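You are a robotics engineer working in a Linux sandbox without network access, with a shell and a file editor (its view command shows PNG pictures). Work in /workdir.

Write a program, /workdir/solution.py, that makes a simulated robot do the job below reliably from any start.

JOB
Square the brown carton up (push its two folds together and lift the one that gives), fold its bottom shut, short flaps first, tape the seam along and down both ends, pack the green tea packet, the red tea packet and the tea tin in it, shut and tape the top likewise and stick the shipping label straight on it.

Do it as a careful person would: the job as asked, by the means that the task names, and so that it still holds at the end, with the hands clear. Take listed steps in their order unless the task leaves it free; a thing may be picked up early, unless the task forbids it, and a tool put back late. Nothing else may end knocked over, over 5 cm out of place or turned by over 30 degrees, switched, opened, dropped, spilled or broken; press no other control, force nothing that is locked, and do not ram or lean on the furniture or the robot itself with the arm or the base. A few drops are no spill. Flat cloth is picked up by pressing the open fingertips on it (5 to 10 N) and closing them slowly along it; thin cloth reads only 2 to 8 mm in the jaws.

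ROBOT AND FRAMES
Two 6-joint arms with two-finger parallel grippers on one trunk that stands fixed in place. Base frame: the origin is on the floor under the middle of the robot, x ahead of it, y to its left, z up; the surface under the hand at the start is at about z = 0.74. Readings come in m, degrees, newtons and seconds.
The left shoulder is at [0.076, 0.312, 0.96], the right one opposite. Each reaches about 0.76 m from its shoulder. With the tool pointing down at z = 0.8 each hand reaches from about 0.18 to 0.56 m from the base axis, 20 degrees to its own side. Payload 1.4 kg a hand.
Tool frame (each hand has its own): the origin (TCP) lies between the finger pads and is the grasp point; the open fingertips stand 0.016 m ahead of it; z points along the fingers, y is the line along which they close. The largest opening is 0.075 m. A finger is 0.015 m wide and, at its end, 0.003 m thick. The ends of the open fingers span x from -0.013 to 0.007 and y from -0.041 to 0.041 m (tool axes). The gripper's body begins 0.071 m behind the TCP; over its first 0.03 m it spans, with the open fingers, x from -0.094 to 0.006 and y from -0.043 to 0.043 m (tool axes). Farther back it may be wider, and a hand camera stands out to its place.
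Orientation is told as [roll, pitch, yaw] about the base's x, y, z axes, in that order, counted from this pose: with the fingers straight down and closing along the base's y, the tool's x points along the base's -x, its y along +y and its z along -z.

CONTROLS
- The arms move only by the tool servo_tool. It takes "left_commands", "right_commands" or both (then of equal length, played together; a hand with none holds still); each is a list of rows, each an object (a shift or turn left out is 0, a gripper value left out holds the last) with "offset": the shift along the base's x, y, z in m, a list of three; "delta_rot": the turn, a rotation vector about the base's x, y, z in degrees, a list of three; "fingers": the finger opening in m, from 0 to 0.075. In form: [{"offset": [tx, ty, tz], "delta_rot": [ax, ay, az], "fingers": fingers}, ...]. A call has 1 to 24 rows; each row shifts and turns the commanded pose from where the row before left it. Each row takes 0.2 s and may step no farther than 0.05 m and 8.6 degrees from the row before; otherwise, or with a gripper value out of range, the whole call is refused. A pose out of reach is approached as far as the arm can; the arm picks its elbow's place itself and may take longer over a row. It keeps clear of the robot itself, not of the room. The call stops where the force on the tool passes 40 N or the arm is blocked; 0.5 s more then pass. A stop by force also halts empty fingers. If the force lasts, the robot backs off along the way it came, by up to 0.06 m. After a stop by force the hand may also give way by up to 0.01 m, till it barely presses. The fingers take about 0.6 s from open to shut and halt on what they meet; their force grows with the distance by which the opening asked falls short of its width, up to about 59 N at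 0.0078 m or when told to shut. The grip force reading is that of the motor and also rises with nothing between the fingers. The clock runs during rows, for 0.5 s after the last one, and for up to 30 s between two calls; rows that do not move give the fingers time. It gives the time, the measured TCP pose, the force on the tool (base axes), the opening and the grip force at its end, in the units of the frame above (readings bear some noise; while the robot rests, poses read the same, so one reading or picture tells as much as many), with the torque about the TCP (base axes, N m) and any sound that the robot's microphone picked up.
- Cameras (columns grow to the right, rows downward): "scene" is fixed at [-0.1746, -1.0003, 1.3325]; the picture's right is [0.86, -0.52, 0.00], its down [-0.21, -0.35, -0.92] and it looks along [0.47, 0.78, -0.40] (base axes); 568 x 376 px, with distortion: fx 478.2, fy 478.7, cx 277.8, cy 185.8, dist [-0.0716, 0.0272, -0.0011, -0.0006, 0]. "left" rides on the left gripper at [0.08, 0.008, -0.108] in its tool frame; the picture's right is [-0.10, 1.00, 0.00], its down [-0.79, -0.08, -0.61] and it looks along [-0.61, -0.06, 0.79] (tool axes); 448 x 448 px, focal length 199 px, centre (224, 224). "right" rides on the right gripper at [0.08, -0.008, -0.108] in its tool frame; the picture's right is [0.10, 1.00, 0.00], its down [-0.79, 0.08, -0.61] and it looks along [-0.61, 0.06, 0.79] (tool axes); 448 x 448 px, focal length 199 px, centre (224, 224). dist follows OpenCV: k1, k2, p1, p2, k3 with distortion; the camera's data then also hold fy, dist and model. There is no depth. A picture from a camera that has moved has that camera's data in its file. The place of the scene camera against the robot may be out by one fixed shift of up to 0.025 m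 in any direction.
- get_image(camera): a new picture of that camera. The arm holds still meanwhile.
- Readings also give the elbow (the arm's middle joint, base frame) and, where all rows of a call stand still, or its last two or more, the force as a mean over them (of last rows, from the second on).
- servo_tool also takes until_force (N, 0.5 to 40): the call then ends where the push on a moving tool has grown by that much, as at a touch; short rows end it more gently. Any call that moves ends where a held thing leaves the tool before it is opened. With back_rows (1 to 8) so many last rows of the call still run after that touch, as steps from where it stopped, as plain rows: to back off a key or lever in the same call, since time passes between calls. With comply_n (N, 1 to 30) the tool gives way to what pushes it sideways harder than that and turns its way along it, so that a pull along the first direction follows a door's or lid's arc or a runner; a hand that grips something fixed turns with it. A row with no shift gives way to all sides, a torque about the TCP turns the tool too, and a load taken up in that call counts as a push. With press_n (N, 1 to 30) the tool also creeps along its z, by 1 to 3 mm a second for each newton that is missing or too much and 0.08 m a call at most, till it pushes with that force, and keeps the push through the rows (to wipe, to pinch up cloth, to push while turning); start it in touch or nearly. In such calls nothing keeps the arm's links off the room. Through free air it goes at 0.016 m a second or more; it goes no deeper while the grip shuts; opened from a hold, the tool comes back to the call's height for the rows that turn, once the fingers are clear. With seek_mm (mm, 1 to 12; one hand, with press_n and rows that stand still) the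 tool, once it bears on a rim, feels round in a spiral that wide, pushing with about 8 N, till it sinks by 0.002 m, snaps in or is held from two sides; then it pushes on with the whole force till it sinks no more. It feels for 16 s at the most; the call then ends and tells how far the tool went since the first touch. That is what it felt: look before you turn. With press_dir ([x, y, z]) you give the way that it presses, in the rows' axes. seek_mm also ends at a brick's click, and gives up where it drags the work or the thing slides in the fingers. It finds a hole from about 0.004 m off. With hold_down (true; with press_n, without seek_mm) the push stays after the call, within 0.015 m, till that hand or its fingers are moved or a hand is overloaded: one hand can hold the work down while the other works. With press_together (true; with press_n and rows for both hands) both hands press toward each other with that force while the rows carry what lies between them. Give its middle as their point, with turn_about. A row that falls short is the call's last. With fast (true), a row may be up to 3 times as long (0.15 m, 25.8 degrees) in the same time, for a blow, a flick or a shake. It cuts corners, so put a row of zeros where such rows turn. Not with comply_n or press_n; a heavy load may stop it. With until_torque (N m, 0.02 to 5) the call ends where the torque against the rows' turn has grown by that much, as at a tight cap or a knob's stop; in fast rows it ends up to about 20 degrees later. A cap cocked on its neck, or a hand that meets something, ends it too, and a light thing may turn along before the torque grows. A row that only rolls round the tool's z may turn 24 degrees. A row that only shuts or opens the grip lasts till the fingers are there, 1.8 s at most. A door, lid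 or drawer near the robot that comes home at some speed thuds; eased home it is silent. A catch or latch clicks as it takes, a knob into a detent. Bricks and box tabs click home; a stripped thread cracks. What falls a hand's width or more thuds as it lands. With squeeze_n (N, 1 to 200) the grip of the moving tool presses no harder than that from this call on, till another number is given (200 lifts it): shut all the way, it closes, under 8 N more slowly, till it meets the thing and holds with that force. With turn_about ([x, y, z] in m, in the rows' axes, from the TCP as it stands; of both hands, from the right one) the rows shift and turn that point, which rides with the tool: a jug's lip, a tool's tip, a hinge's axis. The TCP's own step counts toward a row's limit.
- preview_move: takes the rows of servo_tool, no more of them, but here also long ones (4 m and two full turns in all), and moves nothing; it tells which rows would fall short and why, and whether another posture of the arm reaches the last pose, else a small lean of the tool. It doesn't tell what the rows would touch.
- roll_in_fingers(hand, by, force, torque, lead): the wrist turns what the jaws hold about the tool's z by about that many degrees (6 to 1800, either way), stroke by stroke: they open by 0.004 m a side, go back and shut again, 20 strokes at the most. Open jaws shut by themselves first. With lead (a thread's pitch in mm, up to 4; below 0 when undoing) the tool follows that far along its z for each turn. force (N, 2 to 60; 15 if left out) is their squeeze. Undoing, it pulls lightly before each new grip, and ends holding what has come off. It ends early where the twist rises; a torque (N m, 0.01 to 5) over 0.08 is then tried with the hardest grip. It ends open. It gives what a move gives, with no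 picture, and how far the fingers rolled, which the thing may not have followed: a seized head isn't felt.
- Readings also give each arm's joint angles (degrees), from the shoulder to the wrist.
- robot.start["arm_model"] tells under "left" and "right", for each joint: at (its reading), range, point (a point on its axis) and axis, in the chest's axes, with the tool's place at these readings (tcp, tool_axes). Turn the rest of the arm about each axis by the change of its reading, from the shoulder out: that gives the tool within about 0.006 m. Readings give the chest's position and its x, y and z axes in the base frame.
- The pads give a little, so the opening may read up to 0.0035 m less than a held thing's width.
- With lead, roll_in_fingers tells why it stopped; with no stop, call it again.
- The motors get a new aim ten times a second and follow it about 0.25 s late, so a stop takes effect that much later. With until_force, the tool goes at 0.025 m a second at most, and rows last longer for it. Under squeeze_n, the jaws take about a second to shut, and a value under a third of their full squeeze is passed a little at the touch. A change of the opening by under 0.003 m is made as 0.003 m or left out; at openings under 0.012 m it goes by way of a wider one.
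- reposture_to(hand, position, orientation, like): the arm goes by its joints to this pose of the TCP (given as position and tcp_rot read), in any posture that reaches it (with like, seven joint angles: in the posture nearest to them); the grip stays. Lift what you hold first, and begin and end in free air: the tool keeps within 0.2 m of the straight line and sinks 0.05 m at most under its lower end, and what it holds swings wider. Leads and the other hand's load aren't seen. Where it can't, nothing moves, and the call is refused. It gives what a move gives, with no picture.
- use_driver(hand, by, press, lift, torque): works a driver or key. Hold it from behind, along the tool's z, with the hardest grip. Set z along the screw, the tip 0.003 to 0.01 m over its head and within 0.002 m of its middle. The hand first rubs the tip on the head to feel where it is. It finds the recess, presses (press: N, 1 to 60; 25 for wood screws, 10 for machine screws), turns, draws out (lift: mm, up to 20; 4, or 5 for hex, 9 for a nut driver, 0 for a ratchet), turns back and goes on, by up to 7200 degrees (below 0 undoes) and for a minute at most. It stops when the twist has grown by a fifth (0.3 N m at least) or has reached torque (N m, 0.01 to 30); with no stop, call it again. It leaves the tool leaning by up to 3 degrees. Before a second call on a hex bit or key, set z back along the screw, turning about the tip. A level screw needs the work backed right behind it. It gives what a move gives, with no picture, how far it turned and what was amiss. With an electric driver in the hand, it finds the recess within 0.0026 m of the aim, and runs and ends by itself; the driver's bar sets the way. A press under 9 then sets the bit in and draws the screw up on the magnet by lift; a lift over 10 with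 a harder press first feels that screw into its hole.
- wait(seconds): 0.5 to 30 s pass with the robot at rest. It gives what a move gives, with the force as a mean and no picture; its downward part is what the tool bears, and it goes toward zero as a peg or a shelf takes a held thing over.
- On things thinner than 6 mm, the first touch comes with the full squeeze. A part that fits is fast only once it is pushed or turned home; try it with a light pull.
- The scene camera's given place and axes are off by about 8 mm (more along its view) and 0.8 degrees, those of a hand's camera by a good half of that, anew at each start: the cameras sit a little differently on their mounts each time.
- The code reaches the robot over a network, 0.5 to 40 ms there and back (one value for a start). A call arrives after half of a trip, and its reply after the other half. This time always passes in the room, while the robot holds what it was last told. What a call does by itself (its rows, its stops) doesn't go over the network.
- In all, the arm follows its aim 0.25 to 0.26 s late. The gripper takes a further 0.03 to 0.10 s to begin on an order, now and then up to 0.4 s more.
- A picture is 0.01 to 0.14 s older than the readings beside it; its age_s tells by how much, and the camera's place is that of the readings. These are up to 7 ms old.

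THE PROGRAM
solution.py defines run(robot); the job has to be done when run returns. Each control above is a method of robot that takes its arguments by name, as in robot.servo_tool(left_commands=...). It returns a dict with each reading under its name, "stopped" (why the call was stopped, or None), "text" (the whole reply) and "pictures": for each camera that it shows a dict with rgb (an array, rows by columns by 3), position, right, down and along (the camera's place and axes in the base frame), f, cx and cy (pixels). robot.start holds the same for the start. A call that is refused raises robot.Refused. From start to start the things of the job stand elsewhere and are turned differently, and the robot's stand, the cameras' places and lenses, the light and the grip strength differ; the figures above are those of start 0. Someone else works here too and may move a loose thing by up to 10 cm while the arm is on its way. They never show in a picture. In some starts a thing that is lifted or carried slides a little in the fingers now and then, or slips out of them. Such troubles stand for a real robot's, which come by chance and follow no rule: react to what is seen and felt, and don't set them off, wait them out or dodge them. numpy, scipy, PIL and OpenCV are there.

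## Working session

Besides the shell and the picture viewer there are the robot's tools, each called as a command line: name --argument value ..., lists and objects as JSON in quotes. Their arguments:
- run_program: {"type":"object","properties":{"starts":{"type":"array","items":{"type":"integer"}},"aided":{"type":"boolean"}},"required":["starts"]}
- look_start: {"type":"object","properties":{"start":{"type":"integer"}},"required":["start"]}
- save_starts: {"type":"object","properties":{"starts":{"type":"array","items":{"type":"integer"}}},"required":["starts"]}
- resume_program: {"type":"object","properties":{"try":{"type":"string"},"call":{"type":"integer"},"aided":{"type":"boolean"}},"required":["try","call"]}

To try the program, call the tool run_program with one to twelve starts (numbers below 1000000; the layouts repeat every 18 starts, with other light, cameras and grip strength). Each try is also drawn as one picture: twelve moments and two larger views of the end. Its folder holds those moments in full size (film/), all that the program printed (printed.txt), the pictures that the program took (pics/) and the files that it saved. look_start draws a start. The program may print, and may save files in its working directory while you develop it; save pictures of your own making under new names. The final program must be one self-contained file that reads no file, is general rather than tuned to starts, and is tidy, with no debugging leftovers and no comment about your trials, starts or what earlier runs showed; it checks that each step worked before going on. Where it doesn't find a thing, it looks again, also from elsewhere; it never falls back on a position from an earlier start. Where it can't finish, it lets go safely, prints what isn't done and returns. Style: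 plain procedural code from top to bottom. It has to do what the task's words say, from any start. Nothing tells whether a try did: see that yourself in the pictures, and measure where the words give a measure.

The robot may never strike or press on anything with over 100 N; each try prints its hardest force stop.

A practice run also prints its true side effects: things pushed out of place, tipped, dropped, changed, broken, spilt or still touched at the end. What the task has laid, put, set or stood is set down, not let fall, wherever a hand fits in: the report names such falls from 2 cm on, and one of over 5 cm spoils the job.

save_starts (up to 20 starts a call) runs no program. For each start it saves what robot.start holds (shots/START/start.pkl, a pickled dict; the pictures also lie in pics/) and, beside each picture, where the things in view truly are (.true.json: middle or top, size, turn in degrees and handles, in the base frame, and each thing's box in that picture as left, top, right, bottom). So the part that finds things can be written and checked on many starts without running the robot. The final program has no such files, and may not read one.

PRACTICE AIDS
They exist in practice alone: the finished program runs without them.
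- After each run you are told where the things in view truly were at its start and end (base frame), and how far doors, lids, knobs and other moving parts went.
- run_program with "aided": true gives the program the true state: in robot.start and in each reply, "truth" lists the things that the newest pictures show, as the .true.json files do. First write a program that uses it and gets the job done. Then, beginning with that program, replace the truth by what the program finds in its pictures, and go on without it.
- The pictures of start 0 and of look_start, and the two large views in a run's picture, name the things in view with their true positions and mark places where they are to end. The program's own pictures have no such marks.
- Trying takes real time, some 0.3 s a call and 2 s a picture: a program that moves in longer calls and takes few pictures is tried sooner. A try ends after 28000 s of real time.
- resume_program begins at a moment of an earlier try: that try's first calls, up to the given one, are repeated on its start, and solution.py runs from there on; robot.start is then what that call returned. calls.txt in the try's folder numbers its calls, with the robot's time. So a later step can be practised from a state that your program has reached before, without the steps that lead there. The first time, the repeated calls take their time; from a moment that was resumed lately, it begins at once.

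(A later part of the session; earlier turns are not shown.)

```bash
cd /workdir; ls; ls src dev; cat dev/build.sh; cat src/1_base.py
```

```text
dev
pics
runs
shots
solution.py
src
start0
dev:
__pycache__
build.sh
col.py
dry.py
fake.py
job.py
kin.py
lg.sh
lib.py
main.py
mont.py
nt.sh
ortho.py
s1.py
s2.py
s3.py
s4.py
s5.py
s6.py
vis.py

src:
1_base.py
2_things.py
3_vision.py
4_motion.py
5_survey.py
#!/bin/sh
cat /workdir/src/[0-9]*.py > /workdir/dev/main.py
"""Sets a flat carton up, tapes its bottom, packs the tea, tapes its top and labels it.

Lengths are in m, angles in degrees, forces in N, places in the base frame. The things are
found by fitting their edges to the pictures, and the same fit calibrates the arms and the
cameras. The carton's own axes are `along` (its length, to the left), `across` (its width,
away from the robot) and up.
"""
from collections import namedtuple
from functools import lru_cache
from types import SimpleNamespace

import cv2
import numpy as np
from scipy.spatial.transform import Rotation

X, Y, Z = EYE = np.eye(3)
TABLE = 0.74
SIDES = {"left": 1, "right": -1}
OTHER = {"left": "right", "right": "left"}
OPEN = 0.075

S = SimpleNamespace()  # all that is known of the robot and the room

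Solid = namedtuple("Solid", "centre axes half colour round", defaults=(None, False))
Aim = namedtuple("Aim", "point axes force opening", defaults=(0 * Z, None))


class Trouble(Exception):
    """A step did not work."""


# ---------------------------------------------------------------- geometry

def unit(vector):
    return vector / np.linalg.norm(vector, axis=-1, keepdims=True)


def turn(vector):
    """The matrices of rotation vectors."""
    vector = np.radians(vector)
    angle = np.linalg.norm(vector, axis=-1)[..., None, None] / np.pi
    skew = np.cross(EYE, vector[..., None, :])
    return EYE + np.sinc(angle) * skew + np.sinc(angle / 2) ** 2 / 2 * skew @ skew


def turn_between(start, end):
    """The rotation vectors that take one set of axes to another."""
    return Rotation.from_matrix(end @ np.swapaxes(start, -1, -2)).as_rotvec(degrees=True)


def apply(axes, vector):
    return (axes @ np.asarray(vector)[..., None])[..., 0]


def swing(first, second, angle):
    """The direction that lies `angle` from `first`, toward `second`."""
    return np.cos(np.radians(angle)) * first + np.sin(np.radians(angle)) * second


def heading(vector):
    return np.degrees(np.arctan2(vector[..., 1], vector[..., 0]))


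def wrap(angle, period=360):
    return (angle + period / 2) % period - period / 2


def pointing(tilt, toward, roll):
    """Tool axes whose fingers lean from straight down toward a heading."""
    return turn(np.multiply.outer(toward, Z)) @ turn(np.multiply.outer(180 - tilt, Y)) @ turn(np.multiply.outer(roll, Z))


def box(low, high, colour=None):
    low, high = np.array(low, float), np.array(high, float)
    return Solid((low + high) / 2, EYE, tuple((high - low) / 2), colour)


def corners(solids):
    signs = np.array([(x, y, z) for x in (-1, 1) for y in (-1, 1) for z in (-1, 1)])
    return np.vstack([s.centre + (signs * s.half) @ s.axes.T for s in solids])


def clearance(balls, solids):
    """How far each ball (x, y, z, radius) is from the nearest solid."""
    least = np.full(balls.shape[:-1], 1.0)
    for s in solids:
        beyond = np.abs((balls[..., :3] - s.centre) @ s.axes) - s.half
        if s.round:
            beyond[..., 0] = np.linalg.norm(beyond[..., :2] + s.half[0], axis=-1) - s.half[0]
            beyond[..., 1] = -1
        least = np.minimum(least, np.linalg.norm(np.maximum(beyond, 0), axis=-1) + np.minimum(beyond.max(-1), 0))
    return least - balls[..., 3]


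def ball_gap(first, second):
    apart = np.linalg.norm(first[..., :, None, :3] - second[..., None, :, :3], axis=-1)
    return (apart - first[..., :, None, 3] - second[..., None, :, 3]).min((-1, -2))


# ---------------------------------------------------------------- the arms

FEET = {"left": np.array([0.06, 0.3, 0.96]), "right": np.array([0.06, -0.3, 0.96])}
SHOULDER, UPPER_ARM, FOREARM, WRIST, HAND, CRANK, ELBOW_BEND = 0.02, 0.264, 0.2523, 0.074, 0.1663, 0.044, 13.77
LOWEST = np.array([-148, -88, 25, -88, 2, -118])
HIGHEST = np.array([173, 118, 175, 88, 178, 118])
STIFFNESS = np.array([300, 330, 200, 20, 13, 9])  # N m per radian
FRICTION_LAG = np.array([0.05, 0.15, 0.15, 0.6, 0.7, 0.7])
FINGERTIP = np.array([-0.002, 0, 0.016])

# The calibration holds for each arm the errors of its joints (6), of its foot's place (3) and
# lean (2) and of its camera's place (3) and turn (3); then those of the scene camera (3 + 3).
SLOTS = {"left": slice(0, 17), "right": slice(17, 34), "scene": slice(34, 40)}
ARM_DOUBT = [1, 1.2, 1.2, 2.5, 2.5, 2.5] + [0.004] * 3 + [0.4] * 2 + [0.006] * 3 + [0.3] * 3
CALIBRATION_DOUBT = np.array(ARM_DOUBT * 2 + [0.012] * 3 + [0.6] * 3)
NOMINAL = np.zeros(17)


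def arm(hand, joints, errors=None):
    """The shoulder, elbow, forearm end and wrist, the TCP and the tool axes at joint readings."""
    errors = S.calibration[SLOTS[hand]] if errors is None else errors
    yaw, lift, elbow, pitch, side, roll = np.moveaxis(joints + errors[:6], -1, 0)[..., None]
    lean = turn([errors[9], errors[10], 0])
    out, left, up = swing(X, Y, yaw) @ lean.T, swing(Y, -X, yaw) @ lean.T, lean[:, 2]
    pitch = lift + elbow + pitch
    points = [FEET[hand] + errors[6:9] + SHOULDER * out]
    for length, angle in ((UPPER_ARM, lift), (FOREARM, lift + elbow - ELBOW_BEND), (WRIST, pitch)):
        points.append(points[-1] + length * swing(up, out, angle))
    x, y, z = swing(out, -up, pitch), swing(swing(up, out, pitch), left, side), swing(-left, swing(up, out, pitch), side)
    x, y = swing(x, y, roll), swing(y, -x, roll)
    return points, points[-1] + HAND * z + CRANK * x, np.stack([x, y, z], -1)


def solve(hand, tcp, axes, errors=None):
    """The joint readings for tool poses, and the degrees left to the nearest joint limit."""
    errors = S.calibration[SLOTS[hand]] if errors is None else errors
    lean = turn([errors[9], errors[10], 0])
    x, z = axes[..., 0] @ lean, axes[..., 2] @ lean
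    wrist = (tcp - FEET[hand] - errors[6:9]) @ lean - HAND * z - CRANK * x
    yaw = heading(wrist)
    out, left = swing(X, Y, yaw[..., None]), swing(Y, -X, yaw[..., None])
    pitch = np.arctan2((z * out).sum(-1), z[..., 2]) % (2 * np.pi)
    reach = (wrist * out).sum(-1) - SHOULDER - WRIST * np.sin(pitch)
    rise = wrist[..., 2] - WRIST * np.cos(pitch)
    stretch = (reach ** 2 + rise ** 2 - UPPER_ARM ** 2 - FOREARM ** 2) / (2 * UPPER_ARM * FOREARM)
    bend = np.arccos(np.clip(stretch, -1, 1))
    lift = np.degrees(np.arctan2(reach, rise) - np.arctan2(FOREARM * np.sin(bend), UPPER_ARM + FOREARM * np.cos(bend)))
    elbow, pitch = np.degrees(bend) + ELBOW_BEND, np.degrees(pitch)
    unrolled = swing(out, -Z, pitch[..., None])
    roll = np.degrees(np.arctan2((np.cross(unrolled, x) * z).sum(-1), (unrolled * x).sum(-1)))
    side = np.degrees(np.arccos(np.clip(-(z * left).sum(-1), -1, 1)))
    joints = np.stack([yaw, lift, elbow, pitch - lift - elbow, side, roll], -1) - errors[:6]
    spare = np.minimum(joints - LOWEST, HIGHEST - joints).min(-1) - 100 * np.maximum(stretch - 1, 0)
    return joints, spare


def tool_at(hand, joints):
    """The working point and axes: those of the fingertips, or of what the hand carries."""
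    _, tcp, axes = arm(hand, joints)
    point, frame = S.tool[hand]
    return tcp + axes @ point, axes @ frame


def joints_for(hand, points, axes):
    point, frame = S.tool[hand]
    return solve(hand, points - axes @ frame.T @ point, axes @ frame.T)


def reading(hand):
    axes = Rotation.from_euler("xyz", S.reply[hand + "_tcp_rot"], degrees=True).as_matrix() * [-1, 1, -1]
    return np.array(S.reply[hand + "_position"]), axes


def read_joints(hand):
    return solve(hand, *reading(hand), NOMINAL)[0]


def where(hand):
    return tool_at(hand, read_joints(hand))


TIP_BALLS = 6  # the first balls of a hand are the ends of its fingers


def hand_balls(opening):
    finger = [(-0.002, 0.002, 0.010, 0.006), (-0.006, 0.003, -0.003, 0.010), (-0.013, 0.005, -0.022, 0.014),
              (-0.004, 0.009, -0.052, 0.015), (-0.035, 0.009, -0.055, 0.015)]
    balls = [(x, side * (opening / 2 + y), z, radius) for x, y, z, radius in finger for side in (-1, 1)]
    balls += [(x, y, -0.087, 0.02) for x in (-0.075, -0.044, -0.013) for y in (-0.025, 0.025)]
    balls += [(-0.044, 0, z, 0.035) for z in (-0.12, -0.155, -0.19)]
    balls += [(x, 0, -0.115, radius) for x, radius in ((0.015, 0.012), (0.05, 0.012), (0.086, 0.019))]
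    return np.array(balls)


def arm_balls(hand, joints, opening=None):
    """Balls that cover the hand, the arm and what the hand carries."""
    points, tcp, axes = arm(hand, joints)
    local = np.vstack([hand_balls(S.opening[hand] if opening is None else opening), S.load[hand]])
    centres = [tcp[..., None, :] + local[:, :3] @ np.swapaxes(axes, -1, -2)]
    radii = list(local[:, 3])
    for start, end, count, radius in zip(points, points[1:], (4, 5, 2), (0.045, 0.042, 0.04)):
        share = np.linspace(0, 1, count + 1)[1:, None]
        centres.append(start[..., None, :] + share * (end - start)[..., None, :])
        radii += [radius] * count
    centres = np.concatenate(centres, -2)
    return np.concatenate([centres, np.broadcast_to(radii, centres.shape[:-1])[..., None]], -1)
```

```bash
cd /workdir; cat src/2_things.py; cat src/3_vision.py
```

```text
# ---------------------------------------------------------------- the things

# A thing's state begins with its place and its roll, pitch and yaw. The carton's goes on with
# the angle between its walls and with the angles of its flaps (0 is open, 90 is shut).
ROLL, YAW, WALLS = 3, 5, 6
BOTTOM, TOP = np.arange(7, 11), np.arange(11, 15)  # two long flaps, then two short ones
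LENGTH, WIDTH, LONG_HINGE, SHORT_HINGE, FLAP, CARD = 0.21, 0.15, 0.0505, 0.047, 0.075, 0.0033
BOARD_TOP = TABLE + 0.008
ITEMS = ("green tea packet", "red tea packet", "tea tin")


def disc(x, y, low, high, radius, colour):
    return Solid(np.array([x, y, (low + high) / 2]), EYE, (radius, radius, (high - low) / 2), colour, True)


SHAPES = {
    "green tea packet": [box((-0.0475, -0.026, 0), (0.0475, 0.026, 0.04), "green")],
    "red tea packet": [box((-0.0475, -0.026, 0), (0.0475, 0.026, 0.04), "red")],
    "tea tin": [disc(0, 0, 0, 0.041, 0.025, "yellow")],
    "feeder": [box((-0.05, -0.06, 0), (0.05, 0.06, 0.074), "black")],
    "label": [box((-0.057, -0.038, -0.0005), (0.057, 0.038, 0.0005), "white")],
    "tea board": [box((-0.165, -0.11, 0), (0.165, 0.11, 0.008), "card")],
    "gun board": [box((-0.165, -0.1, 0), (0.165, 0.1, 0.008), "card")],
    "tape gun": [box((-0.06, -0.0125, 0.011), (0.06, 0.0125, 0.047), "red"),
                 disc(0.118, 0.024, 0.005, 0.053, 0.052, "tape"),
                 disc(0.118, 0.024, 0.05, 0.055, 0.038, "red"),
                 disc(0.2355, -0.034, 0.005, 0.055, 0.011, None)],
}
ROBOT_BODY = [box((-0.07, -0.4, 0.76), (0.17, 0.4, 0.83)), box((-0.06, -0.03, 0.83), (0, 0.03, 1.5))]


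def carton_plates(state):
    """Each wall followed by its bottom and top flap: front, back, left, right."""
    short, outward = swing(-X, Y, state[WALLS]), swing(Y, X, state[WALLS])
    walls = [(-WIDTH / 2 * short, X, -Y, LENGTH, LONG_HINGE), (WIDTH / 2 * short, X, Y, LENGTH, LONG_HINGE),
             (LENGTH / 2 * X, short, outward, WIDTH, SHORT_HINGE), (-LENGTH / 2 * X, short, -outward, WIDTH, SHORT_HINGE)]
    plates = []
    for (middle, along, out, length, hinge), bottom, top in zip(walls, state[BOTTOM], state[TOP]):
        middle = middle + CARD / 2 * out
        plates.append(Solid(middle, np.array([along, out, Z]).T, (length / 2, CARD / 2, hinge), "card"))
        for up, angle in ((-Z, bottom), (Z, top)):
            reach = swing(up, -out, angle)
            plates.append(Solid(middle + hinge * up + FLAP / 2 * reach, np.array([along, swing(out, up, angle), reach]).T,
                                (length / 2 - 0.003, CARD / 2, FLAP / 2), "card"))
    return plates


def axes_of(state):
    return turn(state[YAW] * Z) @ turn(state[4] * Y) @ turn(state[ROLL] * X)


def solids_of(name, state=None):
    state = S.things[name] if state is None else state
    axes = axes_of(state)
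    shape = carton_plates(state) if name == "carton" else SHAPES[name]
    return [s._replace(centre=state[:3] + axes @ s.centre, axes=axes @ s.axes) for s in shape]


def all_solids(without=()):
    return [s for name in S.things if name not in without for s in solids_of(name)]


@lru_cache(None)
def rim(half, is_round):
    """Points on the edges of a box or a disc, each with the edge's direction."""
    if is_round:
        angles = np.linspace(0, 360, int(half[0] * 700), endpoint=False)[:, None]
        return np.vstack([np.hstack([half[0] * swing(X, Y, angles) + up * half[2] * Z, swing(Y, -X, angles)]) for up in (-1, 1)])
    rows = []
    for axis in range(3):
        count = int(half[axis] / 0.005)
        for first, second in ((-1, -1), (-1, 1), (1, -1), (1, 1)):
            rows += [np.r_[np.roll([(2 * k + 1) / count - 1, first, second], axis) * half, EYE[axis]] for k in range(count)]
    return np.array(rows)


def outline(solids):
    rims = [rim(s.half, s.round) for s in solids]
    return (np.vstack([s.centre + r[:, :3] @ s.axes.T for s, r in zip(solids, rims)]),
            np.vstack([r[:, 3:] @ s.axes.T for s, r in zip(solids, rims)]))


def hidden(eye, points, solids):
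    """Which points lie behind or in one of the solids."""
    covered = np.zeros(len(points), bool)
    for s in solids:
        start, ray, half = (eye - s.centre) @ s.axes, (points - eye) @ s.axes + 1e-12, np.array(s.half) - 0.0004
        first, second = (-half - start) / ray, (half - start) / ray
        enter, leave = np.minimum(first, second), np.maximum(first, second)
        if s.round:
            square = (ray[:, :2] ** 2).sum(1)
            nearest = -ray[:, :2] @ start[:2] / square
            chord = np.sqrt(np.maximum(nearest ** 2 - (start[:2] @ start[:2] - half[0] ** 2) / square, 0))
            enter[:, 0], leave[:, 0] = nearest - chord, nearest + chord
        covered |= enter.max(1) < np.minimum(leave.min(1), 1)
    return covered


# ---------------------------------------------------------------- pictures

def camera_pose(view, calibration):
    errors = calibration[SLOTS[view.camera]]
    if view.camera == "scene":
        return view.given[0] + errors[:3], turn(errors[3:]) @ view.given[1]
    _, tcp, axes = arm(view.camera, view.joints, errors)
    place, frame = S.mount[view.camera]
    return tcp + axes @ (place + errors[11:14]), axes @ turn(errors[14:]) @ frame


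def place_camera(view):
    """Sets a picture's eye and axes from the calibration and the picture's own small error."""
    eye, axes = camera_pose(view, S.calibration)
    view.eye, view.axes = eye + view.error[:3], turn(view.error[3:]) @ axes


def camera_slopes(view):
    """How the camera's place and turn change with the calibration."""
    eye, axes = camera_pose(view, S.calibration)
    slopes = np.zeros((6, 40))
    for k in range(40)[SLOTS[view.camera]]:
        moved, turned = camera_pose(view, S.calibration + 1e-4 * np.eye(40)[k])
        slopes[:, k] = np.r_[moved - eye, turn_between(axes, turned)] / 1e-4
    return slopes


def project(view, points):
    local = (points - view.eye) @ view.axes
    depth = np.maximum(local[..., 2], 0.01)
    x, y, lens = local[..., 0] / depth, local[..., 1] / depth, view.lens
    if lens.get("dist") is not None:
        k1, k2, p1, p2, k3 = lens["dist"]
        square = np.minimum(x * x + y * y, 2)
        scale = 1 + square * (k1 + square * (k2 + square * k3))
        x, y = (x * scale + 2 * p1 * x * y + p2 * (square + 2 * x * x), y * scale + p1 * (square + 2 * y * y) + 2 * p2 * x * y)
    return np.stack([lens["f"] * x + lens["cx"] - 0.5, lens.get("fy", lens["f"]) * y + lens["cy"] - 0.5], -1)


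def pixel(image, places, *layer):
    x = np.clip(places[..., 0] + 0.5, 0, image.shape[1] - 1).astype(int)
    y = np.clip(places[..., 1] + 0.5, 0, image.shape[0] - 1).astype(int)
    return image[(y, x) + layer]


def mask_robot(view):
    """Marks the part of a picture that shows neither arm."""
    free = np.zeros(view.rgb.shape[:2], np.uint8)
    free[4:-4 if view.camera == "scene" else 280, 4:-4] = 1
    for hand, (joints, opening) in view.arms.items():
        if hand == view.camera:
            _, tcp, axes = arm(hand, joints)
            finger = np.array([(0.009, -0.002, 0.019), (0.009, 0.006, 0.019), (-0.011, -0.002, 0.019), (0.012, 0.026, -0.052),
                               (0.012, 0.026, -0.07), (0.012, -0.002, -0.07), (-0.07, -0.002, -0.07)]) + opening / 2 * Y
            for side in (-1, 1):
                cv2.fillConvexPoly(free, cv2.convexHull(project(view, tcp + finger * [1, side, 1] @ axes.T).astype(np.int32)), 0)
            continue
        balls = arm_balls(hand, joints, opening)
        balls = np.vstack([balls[:len(hand_balls(0))], balls[-11:], [np.r_[FEET[hand] - k * Z, 0.05] for k in (-0.03, 0.02, 0.08)]])
        for ball, place in zip(balls, project(view, balls[:, :3])):
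            depth = (ball[:3] - view.eye) @ view.axes[:, 2]
            if depth > 0.04:
                cv2.circle(free, (int(place[0]), int(place[1])), int(view.lens["f"] * (ball[3] + 0.006) / depth), 0, -1)
    view.free = free > 0


def make_view(camera, picture):
    shade = np.log(cv2.GaussianBlur(picture["rgb"].astype(np.float32), (0, 0), 0.7) + 12)
    grey = shade.mean(2, keepdims=True)
    axes = Rotation.from_matrix(np.array([picture[k] for k in ("right", "down", "along")]).T).as_matrix()
    view = SimpleNamespace(camera=camera, rgb=picture["rgb"], lens=picture, given=(np.array(picture["position"]), axes),
                           shade=0.7 * grey + 2 * (shade - grey), error=np.zeros(6), maps={},
                           arms={hand: (read_joints(hand), S.reply[hand + "_finger_gap"]) for hand in SIDES})
    if camera != "scene":
        tcp, tool = reading(camera)
        place, frame = S.mount.setdefault(camera, (tool.T @ (view.given[0] - tcp), tool.T @ axes))
        view.joints = solve(camera, view.given[0] - axes @ frame.T @ place, axes @ frame.T, NOMINAL)[0]
    place_camera(view)
    mask_robot(view)
    return view


def snap(camera):
    return make_view(camera, S.robot.get_image(camera=camera)["pictures"][camera])


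def ramp(value, low, high):
    return np.clip((value - low) / (high - low), 0, 1)


def colour_map(view, colour):
    """How well each pixel fits a colour, from 0 to 1."""
    if colour not in view.maps:
        hue, depth, light = cv2.split(cv2.cvtColor(cv2.blur(view.rgb.astype(np.float32) / 255, (3, 3)), cv2.COLOR_RGB2HSV))
        if colour == "black":
            fits = ramp(light, 0.45, 0.3) * ramp(depth, 0.6, 0.45)
        elif colour == "white":
            fits = ramp(light, 0.45, 0.65) * ramp(depth, 0.25, 0.15)
        else:
            middle, width, least = {"card": (32, 12, 0.3), "tape": (30, 12, 0.6), "yellow": (53, 10, 0.42),
                                    "red": (0, 14, 0.35), "green": (130, 35, 0.3)}[colour]
            fits = ramp(np.abs(wrap(hue - middle)), width + 4, width - 4) * ramp(depth, least - 0.08, least + 0.08) * ramp(light, 0.1, 0.2)
        view.maps[colour] = fits
    return view.maps[colour]


def edge_map(view, blur):
    """How near each pixel is to an edge, from 0 to 1, for eight directions of the edge."""
    if blur not in view.maps:
        across, down = (cv2.Sobel(view.shade, cv2.CV_32F, k, 1 - k, scale=0.25) for k in (1, 0))
        rise = [np.linalg.norm(swing(down, -across, 22.5 * k), axis=2).astype(np.float32) for k in range(8)]
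        reach = np.ones((int(blur) // 2 * 2 + 1,) * 2, np.uint8)
        view.maps[blur] = np.dstack([cv2.GaussianBlur(cv2.dilate(ramp(rise[k] - 2 * rise[k - 4], 0.03, 0.13), reach), (0, 0), blur / 2)
                                     for k in range(8)])
    return view.maps[blur]


def normals(view, points, directions):
    places = project(view, points)
    return places, unit((project(view, points + 0.001 * directions) - places)[..., ::-1] * [-1, 1] + 1e-9)


def edge_steps(view, places, normal, reach):
    """The picture's contrast along each normal, at every half pixel within reach."""
    steps = np.arange(-reach - 1, reach + 1.1, 0.5)
    line = places[:, None] + steps[:, None] * normal[:, None]
    shade = sum(cv2.remap(view.shade, (line + k * normal[:, None, ::-1] * [1, -1]).astype(np.float32), None,
                          cv2.INTER_LINEAR, borderMode=cv2.BORDER_REPLICATE) for k in (-1.5, 0, 1.5)) / 3
    return steps[2:-2], np.linalg.norm(shade[:, 4:] - shade[:, :-4], axis=2)


def match_edges(view, points, directions, reach):
    """The pixels from each point to the picture's edge, their weights, and pixels per m moved."""
    places, normal = normals(view, points, directions)
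    steps, contrast = edge_steps(view, places, normal, reach + 1)
    before, middle, after = contrast[:, :-2], contrast[:, 1:-1], contrast[:, 2:]
    merit = (middle >= before) * (middle > after) * np.minimum(middle, 0.25) * np.exp(-1.4 * (steps[1:-1] / reach) ** 2)
    best = np.arange(len(points)), merit.argmax(1)
    miss = steps[1:-1][best[1]] + np.clip((after - before)[best] / ((2 * middle - before - after)[best] + 1e-9), -1, 1) / 4
    weight = ramp(middle[best], 0.04, 0.12) * (merit[best] > 0) / (1 + (miss / (0.35 * reach)) ** 2)
    slopes = np.stack([((project(view, points + 1e-4 * axis) - places) * normal).sum(1) / 1e-4 for axis in EYE], 1)
    return miss, weight, slopes


def in_sight(view, points, solids):
    sight = pixel(view.free, project(view, points))
    sight[sight] = ~hidden(view.eye, points[sight], solids + ROBOT_BODY)
    return sight


# ---------------------------------------------------------------- finding things

def features(view, solids, blockers, most=120):
    """The edge points that a picture should show, and points inside the solids by colour."""
    points, directions = outline(solids)
    shown = np.flatnonzero(~hidden(view.eye, points, solids + blockers))
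    shown = shown[::len(shown) // most + 1]
    patches = {}
    for s in solids:
        if s.colour:
            inner = s.centre + (rim(s.half, s.round)[:, :3] * 0.75) @ s.axes.T
            patches[s.colour] = np.vstack([patches.get(s.colour, inner[:0]), inner[~hidden(view.eye, inner, blockers)]])
    return points[shown], directions[shown], {colour: p[::len(p) * 3 // most + 1] for colour, p in patches.items() if len(p)}


def evidence(view, feature, pivot, moves, blur):
    """How well a picture bears each move (shift and turn about a pivot) of the features out."""
    points, directions, patches = feature
    turns = np.swapaxes(turn(moves[:, 3:]), 1, 2).astype(np.float32)
    shifts = (pivot + moves[:, None, :3]).astype(np.float32)
    places, normal = normals(view, (points - pivot) @ turns + shifts, directions @ turns)
    direction = np.round(heading(normal) / 22.5 - 4).astype(int) % 8
    score = ((pixel(edge_map(view, blur), places, direction) - 0.25) * pixel(view.free, places)).sum(1) / max(len(points), 40)
    for colour, inner in patches.items():
        places = project(view, (inner - pivot) @ turns + shifts)
        score += ((pixel(colour_map(view, colour), places) - 0.45) * pixel(view.free, places)).sum(1) / max(len(inner), 15) / len(patches)
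    return score


def anneal(score, moves, fine):
    """The best move: tries the given ones, then ever closer round the best of them."""
    random = np.random.default_rng(0)
    for blur, scale, keep in ((8, 4, 24), (6, 2, 12), (4, 1, 6), (2, 0.5, 3), (2, 0, 1)):
        scores = np.concatenate([score(part, blur) for part in np.array_split(moves, len(moves) // 500 + 1)])
        best = moves[np.argsort(-scores)[:keep]]
        moves = np.vstack([best, np.repeat(best, 12 + 120 // keep, 0) + scale * fine * random.normal(size=(keep * (12 + 120 // keep), 6))])
    return best[0], scores.max()


def search(views, name, reach, twist):
    """Looks for a thing on the table, within a reach and a turn of where it is thought to be."""
    state = S.things[name]
    blockers = all_solids([name]) + ROBOT_BODY if np.max(reach) < 0.05 else []
    shown = [(view, features(view, solids_of(name), blockers)) for view in views]
    moves = np.random.default_rng(0).uniform(-1, 1, (int(300 + 12000 * np.max(reach)), 6)) * np.r_[reach * np.ones(2), 0, 0, 0, twist]
    moves[0] = 0
    move, score = anneal(lambda moves, blur: sum(evidence(view, feature, state[:3], moves, blur) for view, feature in shown),
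                         moves, np.array([0.0025, 0.0025, 0, 0, 0, min(twist / 4, 2)]))
    state[:6] += move
    return score


def align(view):
    """Turns and shifts a picture's camera till the known things fit."""
    view.error = np.zeros(6)
    place_camera(view)
    slopes = camera_slopes(view)
    spread = slopes @ np.linalg.inv(S.information) @ slopes.T + np.diag(PICTURE_DOUBT ** 2)
    shown = [features(view, solids_of(name), all_solids([name]), 70) for name in S.things]
    moves = np.random.default_rng(0).multivariate_normal(np.zeros(6), spread, 1500)
    view.error = -anneal(lambda moves, blur: sum(evidence(view, feature, view.eye, moves, blur) for feature in shown),
                         moves, np.minimum(np.sqrt(np.diag(spread)) / 4, [0.0015] * 3 + [0.3] * 3))[0]
    place_camera(view)
    mask_robot(view)


PICTURE_DOUBT = np.array([0.0012] * 3 + [0.22] * 3)


def fit(views, doubts, reaches=(4, 3, 3, 2, 2), learn=False):
    """Fits things to the pictures' edges; `doubts` tells how far off each one's state may be.

    Gives for each thing the share of its edges that was found and how unsure its state stays.
    With `learn` the calibration keeps what the pictures tell about it."""
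    free = [(name, k) for name, doubt in doubts.items() for k in np.flatnonzero(doubt)]
    first = 40 + len(free)
    size = first + 6 * len(views)
    calibration = S.calibration.copy()
    offset = np.r_[np.zeros(first), np.concatenate([view.error for view in views])]
    slopes = [camera_slopes(view) for view in views]
    for reach in reaches:
        doubt = [[doubts[name][k] for name, k in free]]
        for view in views:
            stray = np.sqrt(1 + np.mean((view.error / PICTURE_DOUBT) ** 2) / 2)
            doubt.append(PICTURE_DOUBT * (0.1 if view.camera == "scene" else stray))
        normal = np.diag(np.r_[np.zeros(40), np.concatenate(doubt) ** -2.0])
        normal[:40, :40] = S.information
        pull = -normal @ offset
        solids, found = all_solids(), {}
        for view in views:
            place_camera(view)
        for name in doubts:
            points, directions = outline(solids_of(name))
            columns = [40 + i for i, (owner, _) in enumerate(free) if owner == name]
            motion = np.zeros((len(points), 3, len(columns)))
            for i, k in enumerate(np.flatnonzero(doubts[name])):
                nudged = S.things[name] + 1e-4 * np.eye(len(S.things[name]))[k]
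                motion[:, :, i] = (outline(solids_of(name, nudged))[0] - points) / 1e-4
            weights = [np.zeros(5)]
            for i, view in enumerate(views):
                sight = in_sight(view, points, solids)
                if sight.any():
                    miss, weight, slope = match_edges(view, points[sight], directions[sight], reach)
                    camera = -np.hstack([slope, np.radians(np.cross(points[sight] - view.eye, slope))])
                    rows = np.hstack([camera @ slopes[i], np.einsum("ni,nik->nk", slope, motion[sight]), camera])
                    used = np.r_[0:40, columns, first + 6 * i:first + 6 * i + 6].astype(int)
                    normal[np.ix_(used, used)] += rows.T @ (weight[:, None] * rows)
                    pull[used] += rows.T @ (weight * miss)
                    weights.append(weight)
            found[name] = np.concatenate(weights).mean()
        step = np.linalg.solve(normal, pull)
        offset += step
        S.calibration = calibration + offset[:40]
        for (name, k), change in zip(free, step[40:]):
            S.things[name][k] += change
        for view, error in zip(views, offset[first:].reshape(-1, 6)):
            view.error = error
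    for view in views:
        place_camera(view)
    spread = np.linalg.inv(normal)
    unsure = {name: np.zeros(len(doubt)) for name, doubt in doubts.items()}
    for i, (name, k) in enumerate(free):
        unsure[name][k] = np.sqrt(spread[40 + i, 40 + i])
    if learn:
        S.information = np.linalg.inv(spread[:40, :40] + np.diag((0.02 * CALIBRATION_DOUBT) ** 2))
    else:
        S.calibration = calibration
    return found, unsure


def calibrate_mount(hand, views):
    """Finds how a hand's camera sits from the edges of its own fingers."""
    lines = np.array([[(7, 2.6, 16), (8.5, 6.4, -12.1)], [(8.5, 6.4, -12.1), (9.8, 22.5, -53.5)], [(-7.2, 0, 13.3), (-33.1, 0, -24.4)]]) / 1000
    share = np.linspace(0.1, 0.9, 16)[:, None, None]
    finger = (lines[:, 0] + share * (lines[:, 1] - lines[:, 0])).reshape(-1, 3) + views[0].arms[hand][1] / 2 * Y
    points = np.vstack([finger, finger * [1, -1, 1]])
    directions = np.tile(unit(lines[:, 1] - lines[:, 0]), (32, 1)) * np.repeat([[1, 1, 1], [1, -1, 1]], 48, 0)
    slots = slice(SLOTS[hand].start + 11, SLOTS[hand].stop)
    errors, prior = np.zeros(6), np.diag(CALIBRATION_DOUBT[slots] ** -2)
    for reach in (40, 15, 4, 3, 2, 2):
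        eye, axes = S.mount[hand][0] + errors[:3], turn(errors[3:]) @ S.mount[hand][1]
        views = [SimpleNamespace(shade=view.shade, lens=view.lens, eye=eye, axes=axes) for view in views]
        matches = [match_edges(view, points, directions, reach) for view in views]
        rows = -np.hstack([matches[0][2], np.radians(np.cross(points - eye, matches[0][2]))])
        if reach > 4:
            contrast = np.mean([np.minimum(edge_steps(view, *normals(view, points, directions), reach)[1], 0.4) for view in views], 0)
            shifts = np.random.default_rng(0).normal(size=(6000, 3)) * reach * 0.00016
            steps = np.clip(2 * (shifts @ rows[:, :3].T + reach) + 0.5, 0, 4 * reach).astype(int)
            errors[:3] += shifts[cv2.blur(contrast, (9, 1))[np.arange(len(points)), steps].mean(1).argmax()]
        else:
            normal = prior + np.mean([rows.T @ (weight[:, None] * rows) for _, weight, _ in matches], 0)
            errors += np.linalg.solve(normal, np.mean([rows.T @ (weight * miss) for miss, weight, _ in matches], 0) - prior @ errors)
    S.calibration[slots] = errors
    S.information[slots, slots] = np.linalg.inv(np.linalg.inv(normal) + np.diag([0.0006 ** 2] * 3 + [0.2 ** 2] * 3))
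```

```bash
cd /workdir; cat src/4_motion.py; cat src/5_survey.py; cat /tmp/t14.py; cat dev/fake.py
```

```text
# ---------------------------------------------------------------- moving

def play(paths, openings=None, **options):
    """Sends the arms along rows of joint angles. Gives why they were stopped, or None."""
    poses = {}
    for hand, path in paths.items():
        rows = []
        for joints in path:
            S.trend[hand] = np.clip(S.trend[hand] + (joints - S.joints[hand]) / 0.8, -1, 1)
            S.joints[hand] = joints
            rows.append(joints + FRICTION_LAG * S.trend[hand])
        poses[hand] = np.vstack([S.sent[hand], rows])
    parts = 1
    for hand, path in poses.items():
        _, tcp, axes = arm(hand, path, NOMINAL)
        length = np.maximum(np.linalg.norm(np.diff(tcp, axis=0), axis=1) / 0.045, np.linalg.norm(turn_between(axes[:-1], axes[1:]), axis=1) / 8)
        parts = np.maximum(parts, np.ceil(length).astype(int))
    times = np.r_[0, np.concatenate([k + np.linspace(0, 1, count + 1)[1:] for k, count in enumerate(parts)])]
    done = 0
    while done < len(times) - 1:
        chunk, commands = times[done + 1:done + 25], {}
        for hand, path in poses.items():
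            rows = np.vstack([S.sent[hand], np.array([np.interp(chunk, np.arange(len(path)), column) for column in path.T]).T])
            _, tcp, axes = arm(hand, rows, NOMINAL)
            commands[hand + "_commands"] = [{"offset": shift.tolist(), "delta_rot": twist.tolist()}
                                            for shift, twist in zip(np.diff(tcp, axis=0), turn_between(axes[:-1], axes[1:]))]
            for row, time in zip(commands[hand + "_commands"], chunk):
                opening = openings[hand][int(np.ceil(time)) - 1] if openings and hand in openings else None
                if opening is not None:
                    row["fingers"] = S.opening[hand] = float(opening)
            S.sent[hand] = rows[-1]
        S.reply = S.robot.servo_tool(**commands, **options)
        S.heard += str(S.reply.get("heard") or "")
        done += len(chunk)
        if S.reply["stopped"]:
            for hand in paths:
                resume_from_reading(hand)
            return S.reply["stopped"]
    return None


def resume_from_reading(hand):
    S.sent[hand] = S.joints[hand] = read_joints(hand)
    S.bias[hand], S.trend[hand], S.aim[hand] = np.zeros(6), np.zeros(6), Aim(*where(hand))


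def loaded(hand, joints, forces):
    """The joint angles to ask for so that the working point bears with these forces."""
    points = tool_at(hand, joints[:, None] + 0.01 * np.eye(7, 6))[0]
    torques = np.einsum("njk,nk->nj", (points[:, :6] - points[:, 6:]) / np.radians(0.01), forces)
    return joints + np.degrees(torques / STIFFNESS)


def move(paths, step=0.025, **options):
    """Leads the working points in straight lines through their aims, the hands in step."""
    legs = {hand: [S.aim[hand]] + list(path) for hand, path in paths.items()}
    counts = 1
    for leg in legs.values():
        counts = np.maximum(counts, [int(max(np.linalg.norm(b.point - a.point) / step, np.linalg.norm(b.force - a.force) / 3,
                                             np.linalg.norm(turn_between(a.axes, b.axes)) / min(7, 400 * step)) + 0.99)
                                     for a, b in zip(leg, leg[1:])])
    rows, openings = {}, {}
    for hand, leg in legs.items():
        points, axes, forces, openings[hand] = [], [], [], []
        for a, b, count in zip(leg, leg[1:], counts):
            share = np.linspace(0, 1, count + 1)[1:, None]
            points.append(a.point + share * (b.point - a.point))
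            axes.append(turn(share * turn_between(a.axes, b.axes)) @ a.axes)
            forces.append(a.force + share * (b.force - a.force))
            openings[hand] += [b.opening] * count
        joints, spare = joints_for(hand, np.vstack(points), np.vstack(axes))
        if spare.min() < -2:
            raise Trouble(f"the {hand} hand cannot reach")
        rows[hand] = np.clip(loaded(hand, joints, np.vstack(forces)) + S.bias[hand], LOWEST - 5 * np.eye(6)[2], HIGHEST)
    S.aim.update({hand: leg[-1]._replace(opening=None) for hand, leg in legs.items()})
    stopped = play(rows, openings, **options)
    if stopped and "until_force" not in options:
        raise Trouble(f"the arm was stopped: {stopped}")
    return stopped


def shifted(hand, shift, force=0 * Z, opening=None):
    return Aim(S.aim[hand].point + shift, S.aim[hand].axes, force, opening)


def trim(hands, gain=0.8, bearing=None):
    """Corrects for how far the hands are off their aims, but not in a direction where they bear."""
    for hand in hands:
        point, axes = S.aim[hand][:2]
        if bearing is not None:
            point = point + bearing * ((where(hand)[0] - point) @ bearing)
        S.bias[hand] = np.clip(S.bias[hand] + gain * (joints_for(hand, point, axes)[0] - read_joints(hand)), -6, 6)


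def settle(*hands):
    """Brings hands that are in free air onto their aims."""
    for _ in range(3):
        if all(np.linalg.norm(where(hand)[0] - S.aim[hand].point) < 0.0015 for hand in hands):
            break
        trim(hands)
        move({hand: [S.aim[hand]] for hand in hands})


def grip(hand, opening, **options):
    """Opens or shuts the fingers and gives the gap that they reach."""
    play({hand: [S.joints[hand]] * 4}, {hand: [opening] * 4}, **options)
    return S.reply[hand + "_finger_gap"]


def wait(seconds):
    S.reply = S.robot.wait(seconds=seconds)


def room(without=()):
    """What the arms keep clear of: the table, what stands behind the work, and the things."""
    lean = turn(20 * Y)
    back = Solid(np.array([S.far, 0, TABLE]) + 0.5 * lean[:, 0], lean, (0.5, 2, 2))
    return [box((0, -2, 0), (2, 2, TABLE)), back] + S.unknown + ROBOT_BODY[1:] + all_solids(list(without) + list(S.carried.values()))


def freedom(hand, joints, solids, opening=None):
    """How far an arm at these joint angles is from the solids and from the other arm."""
    balls = arm_balls(hand, joints, opening)
    plinth = clearance(balls[..., :-11, :], ROBOT_BODY[:1]).min(-1)
    return np.minimum(np.minimum(clearance(balls, solids).min(-1), plinth), ball_gap(balls, arm_balls(OTHER[hand], read_joints(OTHER[hand]))))


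def route(hand, goal, opening):
    """A short smooth way in joint angles that keeps clear of everything, or None."""
    start, solids, random = read_joints(hand), room(), np.random.default_rng(0)
    opening = max(opening or 0, S.opening[hand])
    share = np.linspace(0, 1, 33)[:, None]
    blend = np.hstack([(1 - share) ** 3, 3 * share * (1 - share) ** 2, 3 * share ** 2 * (1 - share), share ** 3])
    ends = freedom(hand, np.array([start, goal]), solids, opening) - 0.004
    needed = np.minimum(0.03, np.minimum(ends[0] + 0.2 * share[:, 0] ** 1.5, ends[1] + 0.2 * (1 - share[:, 0]) ** 1.5))
    controls = np.linspace(start, goal, 4)[None]
    for attempt in range(30):
        ways = blend @ controls
        lack = np.maximum(needed - freedom(hand, ways, solids, opening), 0).sum(1)
        lack += np.maximum(np.maximum(LOWEST - ways, ways - HIGHEST).max((1, 2)) - 2, 0) / 100
        best = np.argmin(lack * 1e4 + np.linalg.norm(np.diff(ways, axis=1), axis=2).sum(1))
        if lack[best] == 0:
            return ways[best]
        controls = controls[best] + random.normal(size=(24, 4, 6)) * [[0], [1], [1], [0]] * random.uniform(0, 25, (24, 1, 1))
        controls[0] = np.linalg.lstsq(blend, ways[best], rcond=None)[0]
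    return None


def travel(aims, speed=7):
    """Takes the hands through free air to their aims, one after the other."""
    waiting = dict(aims)
    for hand in list(aims) * 3:
        if hand not in waiting:
            continue
        goal, spare = joints_for(hand, *aims[hand][:2])
        if spare < -2:
            raise Trouble(f"the {hand} hand cannot reach")
        way = route(hand, goal, aims[hand].opening)
        if way is None:
            park(OTHER[hand])
            if OTHER[hand] in aims:
                waiting[OTHER[hand]] = aims[OTHER[hand]]
            continue
        follow(hand, way, aims[hand].opening, speed)
        del waiting[hand]
    if waiting:
        raise Trouble("no free way for the arm")


def follow(hand, way, opening=None, speed=7):
    length = np.r_[0, np.cumsum(np.abs(np.diff(way, axis=0)).max(1) + 1e-6)]
    marks = length[-1] * (1 - np.cos(np.linspace(0, np.pi, int(1.3 * length[-1] / speed) + 3)[1:])) / 2
    rows = np.array([np.interp(marks, length, column) for column in way.T]).T
    S.bias[hand], S.aim[hand] = np.zeros(6), Aim(*tool_at(hand, way[-1]))
    stopped = play({hand: rows}, {hand: [opening] * len(rows)})
    if stopped:
        raise Trouble(f"the arm was stopped: {stopped}")


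def park(hand):
    """Draws an arm back to its own side."""
    way = route(hand, np.array([SIDES[hand] * 15, -25, 105, 60, 90, 0]), None)
    if way is None:
        raise Trouble("no free way for the arm")
    follow(hand, way)


def viewpoint(hand, target, distance, near=None):
    """Joint angles near the given ones from which a hand's camera sees the target from above."""
    random, near = np.random.default_rng(0), read_joints(hand) if near is None else near
    tilt, toward, roll, stretch = random.uniform([0, -180, -180, 0.75], [65, 180, 180, 1.25], (12000, 4)).T
    axes = pointing(tilt, toward, roll) @ turn(7 * Y)
    joints, spare = solve(hand, target - axes @ (S.mount[hand][0] + (distance * stretch)[:, None] * unit(Z - 0.12 * X)), axes)
    cost = (((joints - near) / [30, 40, 40, 40, 40, 50]) ** 2).sum(1) + (tilt / 40) ** 4 + ((stretch - 1) / 0.15) ** 2 + 1000 * (spare < 5)
    best = np.argsort(cost)[:150]
    cost = cost[best] + 1000 * np.maximum(0.04 - freedom(hand, joints[best], room()), 0)
    return joints[best[cost.argmin()]]


def glance(hand, target, distance, near=None):
    """Takes a hand's camera to where it sees the target, and a picture."""
    travel({hand: Aim(*tool_at(hand, viewpoint(hand, target, distance, near)))})
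    wait(0.5)
    return snap(hand)


# ---------------------------------------------------------------- the first look round

def begin(robot):
    S.robot, S.reply, S.heard = robot, robot.start, ""
    S.calibration, S.information, S.mount = np.zeros(40), np.diag(CALIBRATION_DOUBT ** -2), {}
    S.things, S.carried = {}, {}
    S.far, S.unknown = 0.56, [box((0.17, -2, 0), (2, 2, TABLE + 0.13))]
    S.tool = {hand: (FINGERTIP, EYE) for hand in SIDES}
    S.load = {hand: np.zeros((0, 4)) for hand in SIDES}
    S.opening = {hand: OPEN for hand in SIDES}
    S.sent, S.joints, S.bias, S.trend, S.aim = {}, {}, {}, {}, {}
    for hand in SIDES:
        resume_from_reading(hand)


# For each hand: the y of the spot to look at, and the joint angles to look from.
TOUR = {"right": [(-0.55, (-35, -15, 95, 65, 90, 0)), (-0.5, (5, 0, 90, 70, 60, 60)), (-0.3, (-20, -10, 100, 60, 110, -50)),
                  (-0.2, (30, 10, 80, 70, 70, 90)), (-0.1, (15, -15, 100, 55, 100, 0)), (-0.1, (40, 15, 85, 65, 80, -80))],
        "left": [(0.1, (0, -10, 95, 65, 70, 0)), (0.0, (-35, 10, 85, 65, 100, 80)), (0.0, (-15, 15, 80, 70, 70, -70)),
                 (-0.15, (-60, 0, 95, 55, 115, -20)), (-0.2, (-45, 25, 70, 60, 90, 40))]}


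def tour():
    views = [make_view(hand, S.robot.start["pictures"][hand]) for hand in SIDES]
    for hand, stops in TOUR.items():
        park(OTHER[hand])
        for y, near in stops:
            views.append(glance(hand, np.array([0.44, y, TABLE]), 0.42, np.array(near)))
            if len(views) == 3:
                views.append(snap("scene"))
    park("left")
    return views + [snap("scene")]


import sys,time; sys.path.insert(0,'/workdir/dev')
from fake import *
import kin
r=Fake(0); begin(r); q=np.array([20,10,80,50,70,30.])
print(np.abs(arm('left',q)[1]-kin.fk('left',q)[0]).max(),np.abs(arm('left',q)[2]-kin.fk('left',q)[1]).max()); e=np.random.normal(size=17)*ARM_DOUBT; print(solve('left',*arm('left',q,e)[1:],e))
for st in range(18):
    r=Fake(st); t=time.time(); begin(r); V=tour(); print(st,r.n,round(r.t),round(time.time()-t,1))
    if st==0:
        for v in V: print(v.camera,getattr(v,'joints',None),v.eye)
"""ideal robot for dry runs"""
import sys,pickle,numpy as np; sys.path.insert(0,'/workdir/dev')
import main as M
from main import *
np.set_printoptions(precision=3,suppress=True,linewidth=200)
class Fake:
    class Refused(Exception): pass
    def __init__(s,st):
        s.start=pickle.load(open(f'/workdir/shots/{st}/start.pkl','rb')); s.t=0; s.n=0; s.g={h:0.075 for h in SIDES}; s.P={}
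        for h in SIDES: s.P[h]=[np.array(s.start[h+'_position']),Rotation.from_euler('xyz',s.start[h+'_tcp_rot'],degrees=True).as_matrix()*[-1,1,-1]]
    def rep(s):
        s.n+=1; r=dict(t=s.t,stopped=None,text='',heard='rip snap')
        for h,(p,R) in s.P.items():
            r.update({h+'_position':p.tolist(),h+'_tcp_rot':Rotation.from_matrix(R*[-1,1,-1]).as_euler('xyz',degrees=True).tolist(),h+'_contact_force':[0,0,0],h+'_finger_gap':s.g[h]})
        return r
    def servo_tool(s,**k):
        for h in s.P:
            rows=k.get(h+'_commands',[]); assert len(rows)<=24
            for row in rows:
                assert np.linalg.norm(row['offset'])<=0.05 and np.linalg.norm(row['delta_rot'])<=8.6,row
                s.P[h]=[s.P[h][0]+row['offset'],turn(row['delta_rot'])@s.P[h][1]]; s.g[h]=row.get('fingers',s.g[h])
        s.t+=0.5+0.2*max(len(k.get(h+'_commands',[])) for h in s.P); return s.rep()
    def wait(s,seconds): s.t+=seconds; return s.rep()
    def get_image(s,camera):
        p=dict(s.start['pictures'][camera])
        if camera!='scene':
            t,R=s.P[camera]; a,b=S.mount[camera]; p['position']=t+R@a; p['right'],p['down'],p['along']=(R@b).T
        return dict(pictures={camera:p})
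```

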